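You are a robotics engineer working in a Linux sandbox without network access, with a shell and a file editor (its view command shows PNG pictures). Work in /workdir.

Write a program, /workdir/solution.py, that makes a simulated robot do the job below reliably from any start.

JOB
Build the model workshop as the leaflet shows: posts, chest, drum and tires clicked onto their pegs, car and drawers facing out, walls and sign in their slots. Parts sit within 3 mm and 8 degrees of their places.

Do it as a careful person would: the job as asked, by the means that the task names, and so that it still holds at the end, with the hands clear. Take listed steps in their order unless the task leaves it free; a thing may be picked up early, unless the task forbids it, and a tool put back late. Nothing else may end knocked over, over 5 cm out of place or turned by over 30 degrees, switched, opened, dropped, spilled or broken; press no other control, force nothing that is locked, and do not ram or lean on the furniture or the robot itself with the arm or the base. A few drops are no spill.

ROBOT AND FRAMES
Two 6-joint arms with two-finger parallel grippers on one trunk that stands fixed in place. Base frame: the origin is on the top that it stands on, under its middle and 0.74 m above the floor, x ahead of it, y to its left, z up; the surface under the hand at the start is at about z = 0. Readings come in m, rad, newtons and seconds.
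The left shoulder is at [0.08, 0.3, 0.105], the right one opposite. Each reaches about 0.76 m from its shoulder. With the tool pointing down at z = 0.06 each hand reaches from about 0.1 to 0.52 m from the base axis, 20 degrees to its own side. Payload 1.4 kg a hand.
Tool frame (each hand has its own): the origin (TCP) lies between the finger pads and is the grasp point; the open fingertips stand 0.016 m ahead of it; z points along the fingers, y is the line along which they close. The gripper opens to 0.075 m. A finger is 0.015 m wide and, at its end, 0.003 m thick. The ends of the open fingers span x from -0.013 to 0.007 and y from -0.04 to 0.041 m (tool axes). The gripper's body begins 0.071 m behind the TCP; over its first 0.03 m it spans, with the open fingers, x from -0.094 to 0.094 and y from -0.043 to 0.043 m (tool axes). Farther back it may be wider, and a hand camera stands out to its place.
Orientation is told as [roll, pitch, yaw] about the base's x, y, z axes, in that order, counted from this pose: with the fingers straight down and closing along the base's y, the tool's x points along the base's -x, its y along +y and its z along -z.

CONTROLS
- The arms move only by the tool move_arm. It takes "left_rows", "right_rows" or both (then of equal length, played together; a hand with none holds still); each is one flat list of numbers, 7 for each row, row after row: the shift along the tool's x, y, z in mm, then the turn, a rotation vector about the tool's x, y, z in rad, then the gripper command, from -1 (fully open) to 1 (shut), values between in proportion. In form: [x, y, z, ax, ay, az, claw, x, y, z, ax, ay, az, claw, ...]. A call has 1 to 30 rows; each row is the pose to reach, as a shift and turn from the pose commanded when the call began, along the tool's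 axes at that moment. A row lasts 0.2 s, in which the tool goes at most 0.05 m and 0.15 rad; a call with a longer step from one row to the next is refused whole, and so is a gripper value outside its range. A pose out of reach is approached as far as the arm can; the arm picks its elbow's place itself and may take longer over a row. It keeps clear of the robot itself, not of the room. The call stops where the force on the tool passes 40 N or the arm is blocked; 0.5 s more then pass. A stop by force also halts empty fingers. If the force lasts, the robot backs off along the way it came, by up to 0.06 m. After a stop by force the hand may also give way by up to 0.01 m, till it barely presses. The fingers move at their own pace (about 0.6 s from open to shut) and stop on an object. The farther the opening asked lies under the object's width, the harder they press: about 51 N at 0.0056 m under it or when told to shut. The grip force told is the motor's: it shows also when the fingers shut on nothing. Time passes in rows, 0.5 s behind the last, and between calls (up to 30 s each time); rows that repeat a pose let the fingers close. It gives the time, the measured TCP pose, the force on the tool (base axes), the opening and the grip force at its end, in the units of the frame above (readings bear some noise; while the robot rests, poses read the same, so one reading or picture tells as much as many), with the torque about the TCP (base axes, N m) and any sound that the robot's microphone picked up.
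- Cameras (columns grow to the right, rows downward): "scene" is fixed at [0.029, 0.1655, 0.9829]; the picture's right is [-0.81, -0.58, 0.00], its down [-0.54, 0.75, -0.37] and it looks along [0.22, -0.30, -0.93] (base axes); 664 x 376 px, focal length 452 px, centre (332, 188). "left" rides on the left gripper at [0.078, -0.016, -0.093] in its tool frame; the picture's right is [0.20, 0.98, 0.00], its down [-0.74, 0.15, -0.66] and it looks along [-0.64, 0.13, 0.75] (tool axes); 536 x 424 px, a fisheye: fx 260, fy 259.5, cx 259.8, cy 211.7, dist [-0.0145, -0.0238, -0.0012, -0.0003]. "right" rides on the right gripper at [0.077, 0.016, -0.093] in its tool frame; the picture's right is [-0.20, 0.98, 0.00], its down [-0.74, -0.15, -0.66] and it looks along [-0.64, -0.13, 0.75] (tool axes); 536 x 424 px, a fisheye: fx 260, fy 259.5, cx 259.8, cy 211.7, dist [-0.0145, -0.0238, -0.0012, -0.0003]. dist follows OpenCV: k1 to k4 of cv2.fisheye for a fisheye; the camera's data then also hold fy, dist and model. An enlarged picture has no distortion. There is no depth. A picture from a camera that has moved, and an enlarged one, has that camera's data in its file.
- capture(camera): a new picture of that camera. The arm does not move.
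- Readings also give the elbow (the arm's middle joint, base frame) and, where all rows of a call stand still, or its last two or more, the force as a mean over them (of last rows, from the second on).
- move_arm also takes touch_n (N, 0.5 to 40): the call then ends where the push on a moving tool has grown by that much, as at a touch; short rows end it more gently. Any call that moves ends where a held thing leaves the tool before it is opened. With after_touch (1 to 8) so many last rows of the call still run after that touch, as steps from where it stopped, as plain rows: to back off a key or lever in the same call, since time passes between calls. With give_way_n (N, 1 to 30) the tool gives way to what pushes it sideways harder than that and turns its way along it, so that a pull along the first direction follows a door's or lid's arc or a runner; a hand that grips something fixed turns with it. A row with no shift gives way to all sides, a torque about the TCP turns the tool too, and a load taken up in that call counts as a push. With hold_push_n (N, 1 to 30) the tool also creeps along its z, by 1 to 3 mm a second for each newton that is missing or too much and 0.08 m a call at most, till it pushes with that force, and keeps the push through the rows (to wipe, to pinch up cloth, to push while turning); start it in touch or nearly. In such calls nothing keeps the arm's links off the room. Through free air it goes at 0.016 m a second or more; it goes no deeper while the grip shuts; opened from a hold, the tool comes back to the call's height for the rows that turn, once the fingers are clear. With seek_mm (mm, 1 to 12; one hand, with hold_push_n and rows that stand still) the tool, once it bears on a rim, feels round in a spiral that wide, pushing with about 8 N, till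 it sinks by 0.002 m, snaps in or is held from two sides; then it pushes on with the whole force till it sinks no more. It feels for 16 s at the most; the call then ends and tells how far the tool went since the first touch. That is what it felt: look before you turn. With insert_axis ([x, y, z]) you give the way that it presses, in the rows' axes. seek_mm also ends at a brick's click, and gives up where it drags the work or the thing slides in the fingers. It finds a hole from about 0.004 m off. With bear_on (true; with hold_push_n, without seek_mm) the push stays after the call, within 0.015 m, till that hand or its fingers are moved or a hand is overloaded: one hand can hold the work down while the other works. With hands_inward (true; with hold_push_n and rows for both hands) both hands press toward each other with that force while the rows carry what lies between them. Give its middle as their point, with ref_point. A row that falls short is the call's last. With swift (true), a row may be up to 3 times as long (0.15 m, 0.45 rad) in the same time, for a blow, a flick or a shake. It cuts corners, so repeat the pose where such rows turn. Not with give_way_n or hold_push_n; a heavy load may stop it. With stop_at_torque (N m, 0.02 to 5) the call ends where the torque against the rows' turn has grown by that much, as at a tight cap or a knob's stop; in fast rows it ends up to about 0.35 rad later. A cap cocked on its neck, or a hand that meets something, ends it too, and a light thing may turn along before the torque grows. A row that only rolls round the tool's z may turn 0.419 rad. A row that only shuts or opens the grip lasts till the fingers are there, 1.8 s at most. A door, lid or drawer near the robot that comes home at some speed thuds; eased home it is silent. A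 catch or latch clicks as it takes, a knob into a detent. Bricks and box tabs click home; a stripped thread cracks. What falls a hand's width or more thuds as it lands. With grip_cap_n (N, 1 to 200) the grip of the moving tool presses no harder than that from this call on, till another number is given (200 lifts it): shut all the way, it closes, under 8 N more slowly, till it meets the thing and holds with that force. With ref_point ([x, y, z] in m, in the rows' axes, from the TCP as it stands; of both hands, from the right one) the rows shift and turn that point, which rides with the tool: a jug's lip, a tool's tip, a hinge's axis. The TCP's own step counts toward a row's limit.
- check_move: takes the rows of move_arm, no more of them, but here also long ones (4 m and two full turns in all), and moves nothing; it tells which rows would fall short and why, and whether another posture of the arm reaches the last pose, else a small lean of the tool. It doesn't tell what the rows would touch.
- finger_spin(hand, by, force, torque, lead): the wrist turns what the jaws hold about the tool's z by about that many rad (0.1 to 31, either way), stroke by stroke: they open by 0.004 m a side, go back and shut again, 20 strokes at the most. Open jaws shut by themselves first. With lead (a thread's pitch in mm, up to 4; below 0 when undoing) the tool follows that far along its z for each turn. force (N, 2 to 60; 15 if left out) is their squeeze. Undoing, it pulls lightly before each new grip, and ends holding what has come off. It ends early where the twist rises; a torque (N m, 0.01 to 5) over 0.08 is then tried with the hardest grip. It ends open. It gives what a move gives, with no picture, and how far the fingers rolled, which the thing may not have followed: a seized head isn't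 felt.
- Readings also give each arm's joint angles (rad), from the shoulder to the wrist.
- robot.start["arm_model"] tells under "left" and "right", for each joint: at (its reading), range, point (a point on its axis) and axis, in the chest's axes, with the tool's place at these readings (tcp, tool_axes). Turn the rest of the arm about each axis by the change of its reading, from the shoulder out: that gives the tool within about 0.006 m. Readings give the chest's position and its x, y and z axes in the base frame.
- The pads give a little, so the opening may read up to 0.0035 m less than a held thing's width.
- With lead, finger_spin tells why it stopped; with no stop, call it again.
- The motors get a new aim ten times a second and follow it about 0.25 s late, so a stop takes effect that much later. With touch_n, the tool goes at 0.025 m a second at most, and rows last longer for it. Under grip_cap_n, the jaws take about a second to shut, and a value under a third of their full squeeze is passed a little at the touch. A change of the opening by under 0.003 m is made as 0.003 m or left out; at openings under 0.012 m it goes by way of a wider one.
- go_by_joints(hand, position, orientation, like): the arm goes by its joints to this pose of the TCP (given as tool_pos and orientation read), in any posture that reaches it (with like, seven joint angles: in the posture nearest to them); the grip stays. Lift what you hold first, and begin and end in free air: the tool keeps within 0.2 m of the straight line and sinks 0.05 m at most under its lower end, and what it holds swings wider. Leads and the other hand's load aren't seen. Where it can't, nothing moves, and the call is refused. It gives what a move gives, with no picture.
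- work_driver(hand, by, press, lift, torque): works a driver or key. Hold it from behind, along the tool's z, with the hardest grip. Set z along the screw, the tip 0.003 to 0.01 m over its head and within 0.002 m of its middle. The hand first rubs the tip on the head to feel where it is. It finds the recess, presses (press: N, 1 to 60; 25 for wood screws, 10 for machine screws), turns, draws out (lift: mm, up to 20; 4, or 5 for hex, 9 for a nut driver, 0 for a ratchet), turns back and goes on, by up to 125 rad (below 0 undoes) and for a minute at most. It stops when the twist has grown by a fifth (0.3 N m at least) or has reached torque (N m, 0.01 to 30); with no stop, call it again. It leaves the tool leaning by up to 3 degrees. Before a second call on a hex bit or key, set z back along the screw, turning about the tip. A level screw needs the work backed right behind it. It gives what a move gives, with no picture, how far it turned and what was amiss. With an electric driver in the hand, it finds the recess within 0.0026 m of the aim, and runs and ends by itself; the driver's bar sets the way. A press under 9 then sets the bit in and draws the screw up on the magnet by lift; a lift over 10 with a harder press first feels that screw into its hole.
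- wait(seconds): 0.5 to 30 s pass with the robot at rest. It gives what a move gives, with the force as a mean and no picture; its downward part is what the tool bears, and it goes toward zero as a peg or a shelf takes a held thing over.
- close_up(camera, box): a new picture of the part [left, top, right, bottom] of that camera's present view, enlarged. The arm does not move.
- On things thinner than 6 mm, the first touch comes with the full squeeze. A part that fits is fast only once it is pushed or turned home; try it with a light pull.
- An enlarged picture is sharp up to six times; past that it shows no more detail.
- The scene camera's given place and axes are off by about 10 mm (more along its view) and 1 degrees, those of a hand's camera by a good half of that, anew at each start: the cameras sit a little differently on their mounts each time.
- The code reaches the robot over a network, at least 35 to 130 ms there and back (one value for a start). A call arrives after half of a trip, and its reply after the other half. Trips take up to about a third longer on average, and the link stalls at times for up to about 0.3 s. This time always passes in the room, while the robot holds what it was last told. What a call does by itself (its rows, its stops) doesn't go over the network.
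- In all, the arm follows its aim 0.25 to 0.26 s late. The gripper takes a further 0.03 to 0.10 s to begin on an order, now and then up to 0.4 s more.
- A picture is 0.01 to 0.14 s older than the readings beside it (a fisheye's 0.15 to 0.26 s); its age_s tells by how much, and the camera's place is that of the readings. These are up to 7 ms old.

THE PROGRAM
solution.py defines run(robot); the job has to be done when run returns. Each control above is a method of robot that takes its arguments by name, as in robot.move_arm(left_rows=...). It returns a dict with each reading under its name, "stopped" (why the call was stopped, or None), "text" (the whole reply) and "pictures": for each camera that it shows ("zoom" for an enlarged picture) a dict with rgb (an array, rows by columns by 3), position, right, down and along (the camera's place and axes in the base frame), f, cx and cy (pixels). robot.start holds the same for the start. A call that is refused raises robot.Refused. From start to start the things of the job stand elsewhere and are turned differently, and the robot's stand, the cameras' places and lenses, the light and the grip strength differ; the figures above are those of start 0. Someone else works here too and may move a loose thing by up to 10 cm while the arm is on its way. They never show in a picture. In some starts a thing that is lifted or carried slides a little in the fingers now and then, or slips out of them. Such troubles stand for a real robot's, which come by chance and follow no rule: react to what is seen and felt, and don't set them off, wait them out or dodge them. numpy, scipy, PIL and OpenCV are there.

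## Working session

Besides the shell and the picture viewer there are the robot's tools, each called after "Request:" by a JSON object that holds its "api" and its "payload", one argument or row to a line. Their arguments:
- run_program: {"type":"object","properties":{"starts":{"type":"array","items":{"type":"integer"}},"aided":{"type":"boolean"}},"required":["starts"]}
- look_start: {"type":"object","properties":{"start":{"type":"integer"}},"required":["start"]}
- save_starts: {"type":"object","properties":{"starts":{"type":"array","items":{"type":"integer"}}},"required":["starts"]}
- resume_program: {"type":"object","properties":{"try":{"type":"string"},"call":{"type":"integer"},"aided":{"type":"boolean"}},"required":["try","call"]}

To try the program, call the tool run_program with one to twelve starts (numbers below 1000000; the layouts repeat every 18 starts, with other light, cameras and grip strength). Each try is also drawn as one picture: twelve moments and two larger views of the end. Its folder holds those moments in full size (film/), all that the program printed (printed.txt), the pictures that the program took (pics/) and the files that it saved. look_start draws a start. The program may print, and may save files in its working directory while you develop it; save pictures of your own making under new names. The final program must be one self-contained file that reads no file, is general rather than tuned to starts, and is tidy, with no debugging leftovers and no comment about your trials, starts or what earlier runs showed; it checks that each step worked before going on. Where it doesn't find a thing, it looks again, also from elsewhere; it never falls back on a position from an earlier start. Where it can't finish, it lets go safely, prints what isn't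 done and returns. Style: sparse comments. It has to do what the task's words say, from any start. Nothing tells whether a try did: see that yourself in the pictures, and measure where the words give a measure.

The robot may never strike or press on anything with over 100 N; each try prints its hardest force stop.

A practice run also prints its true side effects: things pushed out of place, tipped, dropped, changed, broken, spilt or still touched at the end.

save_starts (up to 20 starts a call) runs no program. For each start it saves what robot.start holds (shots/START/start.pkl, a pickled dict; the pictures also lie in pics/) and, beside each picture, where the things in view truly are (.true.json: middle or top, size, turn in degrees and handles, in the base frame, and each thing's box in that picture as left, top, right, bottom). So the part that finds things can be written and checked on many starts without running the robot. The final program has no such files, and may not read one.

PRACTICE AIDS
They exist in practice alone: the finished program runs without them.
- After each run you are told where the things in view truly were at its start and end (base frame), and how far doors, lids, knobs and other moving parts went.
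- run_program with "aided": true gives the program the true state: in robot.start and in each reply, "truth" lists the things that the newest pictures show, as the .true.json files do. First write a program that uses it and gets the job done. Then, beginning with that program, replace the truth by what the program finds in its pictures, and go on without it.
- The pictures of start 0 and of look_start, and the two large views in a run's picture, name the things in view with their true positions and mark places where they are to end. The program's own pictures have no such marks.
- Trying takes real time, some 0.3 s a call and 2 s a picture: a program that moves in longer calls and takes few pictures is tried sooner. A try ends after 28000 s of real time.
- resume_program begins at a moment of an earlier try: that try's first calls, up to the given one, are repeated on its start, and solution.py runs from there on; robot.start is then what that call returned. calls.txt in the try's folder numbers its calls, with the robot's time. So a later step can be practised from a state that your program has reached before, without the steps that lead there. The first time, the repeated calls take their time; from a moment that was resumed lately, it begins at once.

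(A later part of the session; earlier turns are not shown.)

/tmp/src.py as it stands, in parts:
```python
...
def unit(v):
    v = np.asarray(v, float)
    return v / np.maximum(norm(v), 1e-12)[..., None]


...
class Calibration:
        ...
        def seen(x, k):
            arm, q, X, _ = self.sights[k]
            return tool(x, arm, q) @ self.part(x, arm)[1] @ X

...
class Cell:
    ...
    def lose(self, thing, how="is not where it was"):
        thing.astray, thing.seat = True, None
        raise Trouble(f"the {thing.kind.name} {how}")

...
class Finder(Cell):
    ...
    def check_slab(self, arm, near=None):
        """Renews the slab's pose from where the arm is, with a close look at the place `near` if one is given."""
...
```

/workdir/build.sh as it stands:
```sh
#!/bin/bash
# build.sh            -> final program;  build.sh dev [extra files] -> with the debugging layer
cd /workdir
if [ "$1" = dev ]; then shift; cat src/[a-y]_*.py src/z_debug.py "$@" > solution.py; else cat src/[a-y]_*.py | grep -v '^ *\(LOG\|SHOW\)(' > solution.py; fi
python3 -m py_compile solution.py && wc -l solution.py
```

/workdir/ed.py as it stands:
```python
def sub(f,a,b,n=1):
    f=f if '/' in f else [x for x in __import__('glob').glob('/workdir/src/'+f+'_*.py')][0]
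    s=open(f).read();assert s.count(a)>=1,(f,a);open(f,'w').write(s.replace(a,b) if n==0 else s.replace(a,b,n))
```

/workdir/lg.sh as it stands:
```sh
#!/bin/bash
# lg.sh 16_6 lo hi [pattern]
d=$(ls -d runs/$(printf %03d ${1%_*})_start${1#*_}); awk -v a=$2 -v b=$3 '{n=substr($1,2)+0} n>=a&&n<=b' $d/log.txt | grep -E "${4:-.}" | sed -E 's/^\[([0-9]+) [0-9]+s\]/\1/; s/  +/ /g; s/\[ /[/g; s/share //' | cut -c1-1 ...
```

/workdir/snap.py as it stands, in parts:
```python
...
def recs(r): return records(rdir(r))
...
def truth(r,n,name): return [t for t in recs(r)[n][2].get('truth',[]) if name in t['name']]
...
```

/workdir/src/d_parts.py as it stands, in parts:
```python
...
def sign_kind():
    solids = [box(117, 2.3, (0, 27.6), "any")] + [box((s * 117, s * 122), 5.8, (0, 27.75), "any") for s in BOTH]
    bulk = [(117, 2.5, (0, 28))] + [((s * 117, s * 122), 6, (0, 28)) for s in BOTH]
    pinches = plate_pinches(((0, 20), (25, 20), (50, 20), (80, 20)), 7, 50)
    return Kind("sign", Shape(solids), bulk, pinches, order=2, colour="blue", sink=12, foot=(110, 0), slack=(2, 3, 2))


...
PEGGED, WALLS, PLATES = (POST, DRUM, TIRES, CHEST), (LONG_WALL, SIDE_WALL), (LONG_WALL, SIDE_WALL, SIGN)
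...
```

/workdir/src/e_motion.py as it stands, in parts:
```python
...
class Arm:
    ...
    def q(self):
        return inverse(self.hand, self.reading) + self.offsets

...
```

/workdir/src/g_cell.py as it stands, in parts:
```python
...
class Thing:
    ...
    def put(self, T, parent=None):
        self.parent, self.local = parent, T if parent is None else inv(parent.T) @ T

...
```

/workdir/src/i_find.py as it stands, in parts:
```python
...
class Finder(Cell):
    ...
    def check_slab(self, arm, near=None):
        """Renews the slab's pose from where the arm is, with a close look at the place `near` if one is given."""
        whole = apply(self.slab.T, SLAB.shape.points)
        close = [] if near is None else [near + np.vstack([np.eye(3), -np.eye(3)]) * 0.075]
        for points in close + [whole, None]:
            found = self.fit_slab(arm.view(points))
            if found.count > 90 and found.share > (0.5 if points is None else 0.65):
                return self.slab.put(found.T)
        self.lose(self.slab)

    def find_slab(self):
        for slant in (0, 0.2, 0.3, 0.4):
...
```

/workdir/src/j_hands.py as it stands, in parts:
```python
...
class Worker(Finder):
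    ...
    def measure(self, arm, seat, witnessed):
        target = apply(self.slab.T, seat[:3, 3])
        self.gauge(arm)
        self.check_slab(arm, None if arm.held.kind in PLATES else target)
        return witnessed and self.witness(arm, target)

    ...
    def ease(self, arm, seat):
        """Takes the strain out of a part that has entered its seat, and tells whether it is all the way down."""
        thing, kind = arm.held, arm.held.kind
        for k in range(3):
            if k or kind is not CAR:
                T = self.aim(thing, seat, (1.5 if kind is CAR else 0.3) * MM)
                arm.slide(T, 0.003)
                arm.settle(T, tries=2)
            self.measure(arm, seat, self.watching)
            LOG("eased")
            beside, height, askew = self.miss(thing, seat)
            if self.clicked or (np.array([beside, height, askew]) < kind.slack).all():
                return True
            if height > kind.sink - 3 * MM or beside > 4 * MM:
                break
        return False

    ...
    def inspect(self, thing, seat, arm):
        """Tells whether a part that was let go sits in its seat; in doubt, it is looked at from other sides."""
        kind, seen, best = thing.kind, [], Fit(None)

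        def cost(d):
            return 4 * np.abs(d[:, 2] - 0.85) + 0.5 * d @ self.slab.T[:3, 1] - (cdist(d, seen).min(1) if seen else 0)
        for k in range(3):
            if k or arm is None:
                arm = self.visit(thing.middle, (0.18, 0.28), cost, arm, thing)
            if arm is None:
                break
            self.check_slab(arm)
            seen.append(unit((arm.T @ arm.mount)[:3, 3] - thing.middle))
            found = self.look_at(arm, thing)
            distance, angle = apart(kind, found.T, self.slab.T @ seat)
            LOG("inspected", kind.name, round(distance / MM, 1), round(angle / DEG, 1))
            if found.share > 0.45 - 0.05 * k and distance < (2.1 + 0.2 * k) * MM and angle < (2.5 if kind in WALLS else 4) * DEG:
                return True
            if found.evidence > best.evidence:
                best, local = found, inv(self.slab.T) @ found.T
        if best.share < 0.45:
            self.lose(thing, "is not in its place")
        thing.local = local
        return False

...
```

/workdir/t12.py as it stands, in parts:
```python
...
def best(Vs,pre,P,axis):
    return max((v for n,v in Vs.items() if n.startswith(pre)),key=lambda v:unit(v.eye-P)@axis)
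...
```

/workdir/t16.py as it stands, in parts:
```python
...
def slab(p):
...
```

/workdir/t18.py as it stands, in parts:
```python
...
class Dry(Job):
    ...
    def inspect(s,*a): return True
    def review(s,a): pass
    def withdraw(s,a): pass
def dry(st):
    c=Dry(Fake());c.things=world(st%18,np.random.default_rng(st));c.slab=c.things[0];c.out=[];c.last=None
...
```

```bash
cd /workdir && cat > e6.py <<'E'
from ed import sub
sub('i','''        """Renews the slab's pose from where the arm is, with a close look at the place `near` if one is given."""''',
'''        """Renews the slab's pose from where the arm is, if it can; it looks closely at the place `near`."""''')
sub('i','''                return self.slab.put(found.T)
        self.lose(self.slab)
''','''                self.slab.put(found.T)
                return True
        return False
''')
sub('j','''        self.check_slab(arm, None if arm.held.kind in PLATES else target)
''','''        if not self.check_slab(arm, None if arm.held.kind in PLATES else target):
            self.lose(self.slab)
''')
sub('j','''        for k in range(3):
            if k or arm is None:''','''        for k in range(4):
            if k or arm is None:''')
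sub('j','''            self.check_slab(arm)
            seen.append(unit((arm.T @ arm.mount)[:3, 3] - thing.middle))
''','''            seen.append(unit((arm.T @ arm.mount)[:3, 3] - thing.middle))
            if not self.check_slab(arm):
                continue
''')
sub('j','''            self.lose(thing, "is not in its place")''','''            self.lose(self.slab if best.T is None else thing)''')
sub('./t18.py','''    def review(s,a): pass
''','''    def review(s,a): pass
    def find(s,t,views=()): s.things.remove(t)
''')
E
./py e6.py && (./py t18.py 6 7 8 9 10 11 > /tmp/a.txt 2>&1 & ./py t18.py 12 13 14 15 16 17 > /tmp/b.txt 2>&1; wait; cat /tmp/a.txt /tmp/b.txt | cut -c1-260)
```

```text
6 11 post(5.1)l'''^l0 post(5.9)l''^l0 deck(0.8)r18 car(2.6)rl0 tire(0.1)r0 drum(3.5)r'^l0 long(0.5)l12 side(0.0)l6 side(0.0)l0 sign(1.6)l0 19 OPEN ['chest']
7 12 post(4.5)l''^l0 post(6.0)rl''^l0 deck(0.3)r12 car(2.8)rr6 ches(4.5)r''l6 tire(0.1)r0 drum(3.8)l''l0 long(0.0)l0 side(8.1)l>r>l0 side(8.4)l>r>l18 sign(2.5)l12 64  []
8 12 post(4.0)l'^l0 post(5.9)r'''^l0 deck(0.2)r6 car(0.5)r0 ches(5.0)r''^l0 tire(0.1)r0 drum(4.3)r''r0 long(0.0)l0 side(2.7)r48 side(4.7)lr48 sign(3.0)l18 34  []
9 11 post(3.8)r'^l0 post(4.5)r''^l0 deck(0.3)r12 car(1.1)r12 ches(0.0)r0 drum(3.5)r'^l0 long(0.2)l12 side(0.0)l0 side(0.4)l18 sign(2.9)l6 19 OPEN ['tires']
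10 12 post(3.8)l'^l0 post(6.5)rr'^r0 deck(0.3)r12 car(1.0)r6 ches(4.1)r''r0 tire(0.1)r0 drum(8.8)ll''r0 long(2.1)l42 side(0.1)l6 side(2.7)l48 sign(2.9)l18 36  []
11 12 post(5.8)rr'^l0 ches(5.3)l'''^r0 tire(0.1)r0 drum(5.2)r''^l0 long(7.9)l>r48 side(0.2)l12 side(0.0)l6 sign(1.9)l0 31 OPEN ['post', 'deck', 'car']
12 12 post(3.8)l'^l0 post(5.4)r'''^l0 deck(1.0)r24 car(2.0)r24 ches(4.9)r''^r12 tire(0.1)l0 drum(5.9)rl''l0 sign(2.2)l long(0.4)l18 side(0.0)l0 side(0.7)l24 sign(0.2)l12 23  []
13 12 post(6.1)rr''^r0 post(6.1)rr''^r0 deck(0.3)r12 car(0.8)r6 ches(3.5)r'^r0 tire(0.1)r0 drum(4.5)l''l12 long(0.7)l24 side(0.0)l6 side(1.5)l36 sign(0.2)r6 24  []
14 12 post(4.1)r''^r0 post(5.3)r''^l0 deck(0.2)r6 car(0.5)r0 ches(4.3)l''l0 tire(0.1)r0 drum(6.3)rl''l0 long(0.8)l24 side(0.7)l24 side(0.0)l6 sign(2.4)l12 24  []
15 12 post(5.8)rr'^l0 post(6.2)rr'^l0 deck(1.3)r30 car(0.5)l0 ches(6.7)rl''l6 tire(0.3)r6 drum(5.9)ll''l0 long(0.2)l12 side(0.0)l0 side(0.2)l12 sign(8.4)l24 43  []
16 12 post(4.0)l''^l0 post(4.4)r''^l0 deck(0.2)r6 car(2.8)rr0 ches(4.6)r''r12 tire(0.2)r0 drum(5.8)ll''l0 long(0.0)l0 side(8.1)l>r>l0 side(8.1)l>r>l6 sign(2.1)l6 45  []
17 12 post(4.4)r''^l0 post(4.4)l''^l0 deck(0.8)r18 car(1.1)r12 ches(4.3)l''^l0 tire(0.1)r0 drum(3.8)r''l0 long(0.5)l12 side(0.2)l12 side(0.0)l0 sign(1.7)l0 21  []
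```

```bash
cd /workdir && grep -l "slipped" runs/*/log.txt | while read f; do echo $f; grep -h "slipped" $f | head -3; done; grep -h "==== side\|==== long\|==== sign" runs/01[5-8]_start7/log.txt | cut -c1-90
```

```text
runs/016_start0/log.txt
[170 349s] TROUBLE the post slipped out of the hand
runs/016_start6/log.txt
[280 496s] TROUBLE the car slipped out of the hand
runs/018_start11/log.txt
[656 1102s] TROUBLE the long wall slipped out of the hand
runs/018_start13/log.txt
[386 671s] TROUBLE the chest slipped out of the hand
runs/018_start6/log.txt
[467 772s] TROUBLE the long wall slipped out of the hand
[651 896s] ==== long wall left seat 0.0 (0, 30) (0, 30) tilt 0
[740 986s] ==== side wall left hand 7.7 (3, 29) (16, 14) tilt 80
[759 1038s] ==== side wall right hand 3.8 (16, 14) (2, 30) tilt 52
[773 1062s] ==== side wall left seat 0.2 (2, 30) (2, 30) tilt 0
[809 1101s] ==== side wall left hand 7.9 (5, 29) (15, 14) tilt 69
[829 1136s] ==== side wall right hand 4.2 (15, 14) (4, 27) tilt 48
[841 1158s] ==== side wall left seat 0.5 (4, 27) (4, 27) tilt 18
[1082 1357s] ==== sign left seat 1.2 (0, 28) (0, 28) tilt 12
```

```bash
cd /workdir && grep -n "plate_pinches((" bak/src_018/d_parts.py; ./lg.sh 18_11 645 700 | head -50; cat t53.py
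```

```text
151:    pinches = plate_pinches(((0, 68), (25, 68), (50, 68), (75, 68), (98, 66)), 12, 55)
162:    pinches = plate_pinches(((0, 68), (18, 68), (36, 68), (55, 58), (55, 20)), 12, 45)
170:    pinches = plate_pinches(((0, 22), (25, 22), (50, 22), (80, 22)), 7, 50)
647 slab 0.86 n 726 [1.56 -0.23 -0.11 -0.17 -0.08 -0.01]
648 look car 0.73 n 506 [-0.05 1. 0.22 -0.78 0.91 -0.14]
648 inspected car 1.2 1.2
648 ==== long wall left hand 7.6 (7, 22) (8, 23) tilt 52
651 look long wall 0.77 n 250 [0.83 0.67 -1.18 -0.52 0.12 0.45]
655 shut 4.2 [-0.26 0.15 -0.76 -0.01 -0.01 -0.02]
656 STOP stopped in row 6 (left hand): the held thing left the tool; the commanded pose is now the 
656 TROUBLE the long wall slipped out of the hand
658 first long wall 0.97 n 407 [240]
658 identified long wall 240 [0.313 0.257 0.051] [-0.005 0.006 1. ] [0.995 0.103 -0.005]
658 ==== long wall left hand 7.7 (8, 22) (7, 23) tilt 58
660 look long wall 0.81 n 255 [1.61 -0.24 -0.71 -0.52 0.02 0.12]
664 shut 4.2 [0.87 0.17 0.45 -0.07 0.08 -0.09]
667 gauge long wall 0.92 n 427 [-0.83 0.03 -2.92 -0.06 -0.67 0.13]
669 meet 0.89 n 237 [-0.8 2.07 0.52 0.16 -0.05 0.34]
671 meet 0.89 n 244 [0.73 1.41 -1.64 0.17 0.08 0.15]
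675 shut 4.2 [-0.88 -0.59 -0.78 0.06 -0.03 -0.29]
675 both [-0.7 0.5 1.3] [-0.9 -1.3 -0.9]
677 ==== long wall right seat 2.5 (7, 23) (7, 23) tilt 42
680 gauge long wall 0.85 n 276 [0.51 0.14 0.56 -0.08 2.8 0.32]
681 slab 0.87 n 628 [0.78 0.57 2.66 0.5 -0.58 0.1 ]
681 miss [-6.28 -1.32 21.43 -6.78 -2.37 7.4 ] [-0.77 4.04 -0.27] [0.1 1. 0.4]
684 gauge long wall 0.80 n 244 [0.18 0.02 0.49 -0.09 0.49 0.31]
685 slab 0.86 n 594 [0.4 -0.48 -0.05 -0.04 -0.01 -0.06]
685 miss [-0.56 0.3 12.3 -0.57 -0.09 10.13] [0.25 0.62 -0.11] [-0.6 -1.9 -1.9]
689 gauge long wall 0.82 n 249 [-0.26 0.14 0.75 -0.16 0.26 0.4 ]
690 slab 0.86 n 589 [-0.03 0.02 0.17 0.01 -0.04 0.01]
690 miss [0.42 0.11 10.16 0.42 0.23 9.35] [0.05 0.23 0.03] [0.2 1.3 0.3]
691 light
691 miss [0.71 -0.99 1.39 0.71 -0.2 0.89] [-0.25 0.14 0.23] [-2.5 -0.7 0.4]
691 miss [0.71 -0.99 1.39 0.71 -0.2 0.89] [-0.25 0.14 0.23] [-2.5 -0.7 0.4]
695 gauge long wall 0.75 n 226 [0.15 0.05 0.06 -0.22 0.12 0.26]
696 slab 0.85 n 596 [-0.61 0.67 -0.55 0.11 0.14 0.14]
696 eased
696 miss [0.59 -0.24 1. 0.59 -0.33 2.03] [-0.07 -0.3 -0.03] [-0.7 -0.4 4.9]
696 HOME long wall 0
697 opened [0.94 0.86 -0.38 0.36 -0.33 -0.2 ] [-0.8 -0.5 0. ]
699 slab 0.87 n 521 [-0.85 -0.2 0.46 -0.16 0. -0.05]
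700 look long wall 0.73 n 213 [-0.8 0.59 -3.08 -0.21 0.87 0.17]
700 inspected long wall 1.7 0.6
700 ==== side wall left seat 0.4 (1, 27) (1, 27) tilt 18
from snap import *
import glob,re
TN={'post':'post','deck':'deck','car':'coupe','chest':'chest','tires':'tire','drum':'drum','long wall':'long','side wall':'notched','sign':'sign'}
for d in sorted(glob.glob('runs/01[68]_*')):
    r=f"{int(d[5:8])}_{d.split('start')[1]}";L=open(d+'/log.txt').read();R=recs(r)
    for m in re.finditer(r'\[(\d+) \d+s\] ==== ([a-z ]+?) (left|right) (?:(?!====|TROUBLE).)*?\[(\d+) \d+s\] shut(?:(?!====|TROUBLE).)*?\[(\d+) \d+s\] gauge [a-z ]+ (\S+) n \d+ \[([^\]]*)\]',L,re.S):
        name,h,a,b=m[2],m[3],int(m[4]),int(m[5]);seq=[]
        for n in range(a,b):
            x=R[n][2]
            if h+'_tool_pos' not in x: continue
            T=dev.toolpose(x,h);t=truth(r,n,TN[name])
            if t: t=min(t,key=lambda t:norm(t['centre']-T[:3,3]));seq.append((apply(inv(T),t['centre'])*1000,x[h+'_width']*1000,-T[2,:3],t['tilt']))
        if len(seq)<2: continue
        g=np.array(m[7].split(),float);j=seq[-1][0]-seq[0][0]
        if norm(g[:3])>3.5 or norm(g[3:])>6 or abs(seq[-1][1]-seq[0][1])>0.45 or norm(seq[1][0]-seq[0][0])>7:
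            print(r,b,name,'gauge',g[[0,2,4]].round(),m[6],'true',[(s[0]-seq[0][0])[[0,2]].round().tolist() for s in seq[1:]],'dw',round(seq[-1][1]-seq[0][1],1),'down',seq[0][2][[0,2]].round(1))
```

```bash
cd /workdir && sed -i 's/plate_pinches(((0, 20), (25, 20), (50, 20), (80, 20)), 7, 50)/plate_pinches(((0, 21.5), (25, 21.5), (50, 21.5), (80, 21.5)), 7, 50)/' src/d_parts.py && cat > t55.py <<'E'
from snap import *
for r,n,name in (('16_0',170,'post'),('16_6',280,'coupe'),('18_11',656,'long'),('18_13',386,'chest'),('18_6',467,'long')):
    R=recs(r);print('##',r,name)
    for k in range(n-3,n+3):
        nm,a,x=R[k];rows=[len(v)//7 for kk,v in a.items() if kk.endswith('rows')]
        t=truth(r,k,name)
        print(k,nm,rows,round(x.get('clock',0),1),(x.get('stopped') or '')[:25],[(np.round(q['centre'],3).tolist(),q['tilt']) for q in t][:2],x.get('heard'))
E
./py t55.py; ./py t18.py 15 9 | cut -c1-260
```

```text
## 16_0 post
167 move_arm [2] 343.6  [([0.178, -0.081, 0.007], 98), ([0.364, 0.044, 0.04], 0)] None
168 move_arm [5] 345.5  [([0.178, -0.084, 0.008], 98), ([0.364, 0.044, 0.04], 0)] None
169 move_arm [7] 347.5  [([0.179, -0.081, 0.046], 98), ([0.364, 0.044, 0.04], 0)] None
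170 move_arm [19] 349.4 stopped in row 4 (right h [([0.175, -0.064, 0.022], 0), ([0.364, 0.044, 0.04], 0)] None
171 move_arm [8] 351.6  [([0.175, -0.064, 0.022], 0), ([0.364, 0.044, 0.04], 0)] None
172 close_up [] 0  [([0.175, -0.064, 0.022], 0), ([0.364, 0.044, 0.04], 0)] None
## 16_6 coupe
277 move_arm [5] 491.5  [([0.3, -0.255, 0.015], 1)] None
278 move_arm [2] 492.5  [([0.3, -0.255, 0.015], 1)] None
279 move_arm [5] 494.2  [([0.299, -0.255, 0.015], 1)] None
280 move_arm [7] 495.7 stopped in row 5 (right h [([0.3, -0.255, 0.015], 1)] None
281 move_arm [18] 500.0  [([0.3, -0.255, 0.015], 1)] None
282 move_arm [15] 503.6  [([0.3, -0.255, 0.015], 1)] None
## 18_11 long
653 move_arm [5] 1097.5  [([0.322, 0.258, 0.051], 0)] None
654 move_arm [2] 1098.5  [([0.322, 0.258, 0.051], 0)] None
655 move_arm [5] 1100.3  [([0.322, 0.258, 0.051], 0)] None
656 move_arm [6] 1101.8 stopped in row 6 (left ha [([0.312, 0.257, 0.051], 0)] None
657 move_arm [22] 1106.9  [([0.312, 0.257, 0.051], 0)] None
658 close_up [] 0  [([0.312, 0.257, 0.051], 0)] None
## 18_13 chest
383 move_arm [2] 663.3  [([0.484, -0.208, 0.01], 90)] None
384 move_arm [5] 665.3  [([0.485, -0.207, 0.01], 90)] None
385 move_arm [7] 667.4  [([0.488, -0.206, 0.049], 90)] None
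386 move_arm [15] 670.8 stopped in row 15 (right  [([0.347, -0.301, 0.01], 90)] None
387 move_arm [5] 672.4  [([0.347, -0.301, 0.01], 90)] None
388 close_up [] 0  [([0.347, -0.301, 0.01], 90)] None
## 18_6 long
464 move_arm [2] 765.9  [([0.338, 0.402, 0.051], 0)] None
465 move_arm [5] 767.7  [([0.338, 0.402, 0.051], 1)] None
466 move_arm [6] 769.5  [([0.338, 0.401, 0.086], 1)] None
467 move_arm [25] 772.1 stopped in row 8 (left ha [([0.338, 0.381, 0.051], 31)] thud
468 move_arm [8] 774.3  [([0.338, 0.381, 0.051], 31)] None
469 close_up [] 0  [([0.338, 0.381, 0.051], 31)] None
15 12 post(5.8)rr'^l0 post(6.2)rr'^l0 deck(1.3)r30 car(0.5)l0 ches(6.7)rl''l6 tire(0.3)r6 drum(5.9)ll''l0 long(0.2)l12 side(0.0)l0 side(0.2)l12 sign(8.4)l24 40  []
9 11 post(3.8)r'^l0 post(4.5)r''^l0 deck(0.3)r12 car(1.1)r12 ches(0.0)r0 drum(3.5)r'^l0 long(0.2)l12 side(0.0)l0 side(0.4)l18 sign(2.8)l6 21 OPEN ['tires']
```

```bash
cd /workdir && grep -h "==== sign" runs/018*/log.txt | cut -c1-90; sed -i 's/((0, 21.5), (25, 21.5), (50, 21.5), (80, 21.5))/((0, 20), (25, 20), (50, 20), (80, 20))/' src/d_parts.py; cat src/f_calib.py | sed -n 1,124p | head -70
```

```text
[833 1348s] ==== sign left seat 1.0 (1, 31) (1, 31) tilt 6
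[880 1401s] ==== sign right seat 0.0 (0, 29) (0, 29) tilt 6
[629 940s] ==== sign left seat 2.2 (3, 27) (3, 27) tilt 18
[768 1176s] ==== sign right seat 0.1 (0, 29) (0, 29) tilt 6
[801 1237s] ==== sign left seat 0.2 (1, 28) (1, 28) tilt 12
[814 1268s] ==== sign right seat 0.7 (3, 28) (3, 28) tilt 12
[827 1288s] ==== sign left seat 0.7 (2, 28) (2, 28) tilt 12
[840 1319s] ==== sign right seat 0.8 (5, 29) (5, 29) tilt 6
[853 1345s] ==== sign left seat 1.6 (3, 25) (3, 25) tilt 30
[858 1358s] ==== sign left seat 1.0 (0, 26) (0, 26) tilt 24
[870 1377s] ==== sign left seat 0.9 (4, 28) (4, 28) tilt 12
[880 1394s] ==== sign right seat 1.3 (1, 29) (1, 29) tilt 6
[891 1422s] ==== sign left seat 1.6 (4, 25) (4, 25) tilt 30
[903 1445s] ==== sign left seat 1.2 (1, 25) (1, 25) tilt 30
[914 1463s] ==== sign right seat 1.3 (0, 29) (0, 29) tilt 6
[929 1496s] ==== sign right seat 1.7 (2, 29) (2, 29) tilt 6
[941 1525s] ==== sign right seat 1.3 (5, 26) (5, 26) tilt 24
[953 1554s] ==== sign left seat 2.1 (3, 25) (3, 25) tilt 30
[966 1578s] ==== sign left seat 1.8 (2, 25) (2, 25) tilt 30
[978 1602s] ==== sign right seat 2.1 (0, 29) (0, 29) tilt 6
[993 1634s] ==== sign right seat 2.0 (5, 29) (5, 29) tilt 6
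[1006 1663s] ==== sign left seat 2.4 (7, 27) (7, 27) tilt 18
[1016 1682s] ==== sign left seat 1.9 (0, 26) (0, 26) tilt 24
[1029 1701s] ==== sign left seat 1.9 (3, 28) (3, 28) tilt 12
[1040 1719s] ==== sign left seat 1.8 (4, 28) (4, 28) tilt 12
[1052 1738s] ==== sign right seat 2.2 (1, 29) (1, 29) tilt 6
[1065 1768s] ==== sign right seat 2.2 (6, 28) (6, 28) tilt 12
[1078 1798s] ==== sign right seat 2.2 (9, 28) (9, 28) tilt 12
[1090 1827s] ==== sign left seat 2.4 (8, 27) (8, 27) tilt 18
[1100 1845s] ==== sign left seat 2.3 (1, 25) (1, 25) tilt 30
[1111 1864s] ==== sign left spot 2.7 (0, 34) (0, 34) tilt 24
[1122 1894s] ==== sign left seat 2.6 (4, 25) (4, 25) tilt 30
[1132 1917s] ==== sign left seat 2.4 (5, 26) (5, 26) tilt 24
[1143 1934s] ==== sign left seat 2.8 (2, 25) (2, 25) tilt 30
[1155 1955s] ==== sign left spot 2.8 (2, 32) (2, 32) tilt 12
[1165 1974s] ==== sign left spot 2.9 (5, 32) (5, 32) tilt 12
[1176 1995s] ==== sign right seat 2.7 (2, 28) (2, 28) tilt 12
[1189 2027s] ==== sign left spot 3.0 (2, 35) (2, 35) tilt 30
[1199 2048s] ==== sign left spot 2.8 (1, 35) (1, 35) tilt 30
[1209 2066s] ==== sign left spot 3.0 (5, 35) (5, 35) tilt 30
[1219 2086s] ==== sign left seat 3.1 (3, 25) (3, 25) tilt 30
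[1230 2109s] ==== sign right seat 2.6 (5, 29) (5, 29) tilt 6
[1244 2147s] ==== sign left seat 2.8 (0, 26) (0, 26) tilt 24
[1254 2167s] ==== sign left seat 3.0 (3, 28) (3, 28) tilt 12
[1267 2190s] ==== sign left seat 2.9 (4, 28) (4, 28) tilt 12
[881 1260s] ==== sign left seat 6.6 (7, 24) (7, 24) tilt 36
[667 1113s] ==== sign right seat 0.1 (0, 29) (0, 29) tilt 6
[700 1178s] ==== sign left seat 1.2 (1, 29) (1, 29) tilt 6
[1222 1653s] ==== sign left seat 1.3 (0, 29) (0, 29) tilt 6
[663 966s] ==== sign left seat 1.8 (0, 27) (0, 27) tilt 18
[1040 1568s] ==== sign left seat 1.1 (1, 28) (1, 28) tilt 12
[783 1138s] ==== sign right seat 0.4 (0, 27) (0, 27) tilt 18
[833 1239s] ==== sign left seat 1.9 (1, 28) (1, 28) tilt 12
[644 958s] ==== sign left seat 5.8 (10, 26) (10, 26) tilt 24
[707 1042s] ==== sign left seat 0.0 (0, 29) (0, 29) tilt 6


# ---------------------------------------------------------------- calibration

SLAB_TOP = 0.0185
PLAY = np.array([0.08, 0.07, 0.07, 0.17, 0.15, 0.1]) * DEG


def flatten(view, middle, half, z, pixel):
    """Where the cells of a square grid on the level z lie in the picture, and which of them it shows."""
    steps = (np.arange(2 * int(half / pixel) + 1) - int(half / pixel)) * pixel
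    x, y = np.meshgrid(middle[0] + steps, middle[1] + steps)
    P = np.stack([x, y, np.full_like(x, z)], -1)
    uv = view.project(P)
    return P, uv, view.shows(uv) & ((P - view.eye) @ view.T[:3, 2] > 0.02)


def slab_guesses(view):
    """Poses of the pale rectangles of the slab's size that stand out most."""
    pixel = 4 * MM
    P, uv, shown = flatten(view, (0.3, 0), 0.42, SLAB_TOP, pixel)
    pale = np.sqrt(view.read("smooth", uv).min(-1))
    pale = np.where(shown, pale, np.median(pale[shown])).astype(np.float32)
    x, y = np.meshgrid(*[np.arange(-42, 43) * pixel] * 2)
    found = []
    for yaw in np.arange(0, 180, 5) * DEG:
        edge = np.maximum(np.abs(x * np.cos(yaw) + y * np.sin(yaw)) - 0.12, np.abs(y * np.cos(yaw) - x * np.sin(yaw)) - 0.08)
        inner, outer = edge < 0, (edge > 0) & (edge < 0.02)
        contrast = cv2.filter2D(pale, -1, np.float32(inner / inner.sum() - outer / outer.sum()))
        for i, j in np.argwhere(contrast == cv2.dilate(contrast, np.ones((25, 25), np.uint8))):
            found.append((contrast[i, j], yaw, P[i, j]))
    kept = []
    for _, yaw, p in sorted(found, key=lambda f: -f[0]):
        if len(kept) < 3 and all(norm(p - other) > 0.06 for _, other in kept):
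            kept.append((yaw, p))
    return [pose(about(2, yaw + flip), p) for yaw, p in kept for flip in (0, np.pi)]


def twists(arm, Q, point):
    """How a frame at the point, riding on the tool, moves with each joint."""
    D = (arm.forward(Q[..., None, :] + 1e-6 * np.eye(6)) @ inv(arm.forward(Q))[..., None, :, :] - np.eye(4)) / 1e-6
    turns = np.stack([D[..., 2, 1], D[..., 0, 2], D[..., 1, 0]], -1)
    return np.swapaxes(np.concatenate([(D @ np.r_[point, 1])[..., :3], turns], -1), -1, -2)


class Calibration:
    """Each arm's joint offsets, camera mount and drift, from sightings of the slab and of the fingers."""

    PRIOR = np.tile(np.r_[np.array([1.2, 0.7, 0.7, 3, 2.5, 2.5]) * DEG, [5 * MM] * 3, [0.5 * DEG] * 3,
                          [0.03] * 3, np.array([0.6, 0.5, 0.1]) * DEG], 2)

    def __init__(self, arms):
        self.arms, self.sights, self.fingers, self.moves = arms, [], [], []
        self.x, self.slab = np.zeros(36), None

    def add_slab(self, view, found):
        J = twists(view.arm, view.q, found.T[:3, 3]) * PLAY
        weight = inv(np.linalg.cholesky(found.cov + J @ J.T + spread(0.15, 0.05)))
        self.sights.append((view.arm, view.q, inv(view.T) @ found.T, weight))
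        best = self.solve(self.moves)
        if best[0] > 25 + 8 * len(self.sights):
            for k in set(range(1, len(self.sights))) - set(self.moves):
                other = self.solve(self.moves + [k])
                best = min(best, (other[0] + 30, *other[1:]), key=lambda s: s[0])
        self.adopt(*best)

    def add_fingers(self, arm, mount):
        self.fingers.append((arm, mount))
        self.adopt(*self.solve(self.moves))
```

```bash
cd /workdir && ./build.sh dev && cp -r src bak/src_019 && ls runs/018_start9 | grep -v "^o[0-9]" ; ls runs | tail -15 | tr '\n' ' '; df -h /workdir | tail -1; du -sh runs
```

```text
2528 solution.py
calls.txt
cases.pkl
film
film.png
log.txt
pics
printed.txt
rec.pkl
snaps.pkl
solution.py
016_start6 016_start7 016_start9 018_start11 018_start12 018_start13 018_start15 018_start16 018_start17 018_start21 018_start22 018_start23 018_start26 018_start6 018_start9 /dev/vda        252G  4.7G   77G   6% /
3.0G	runs
```

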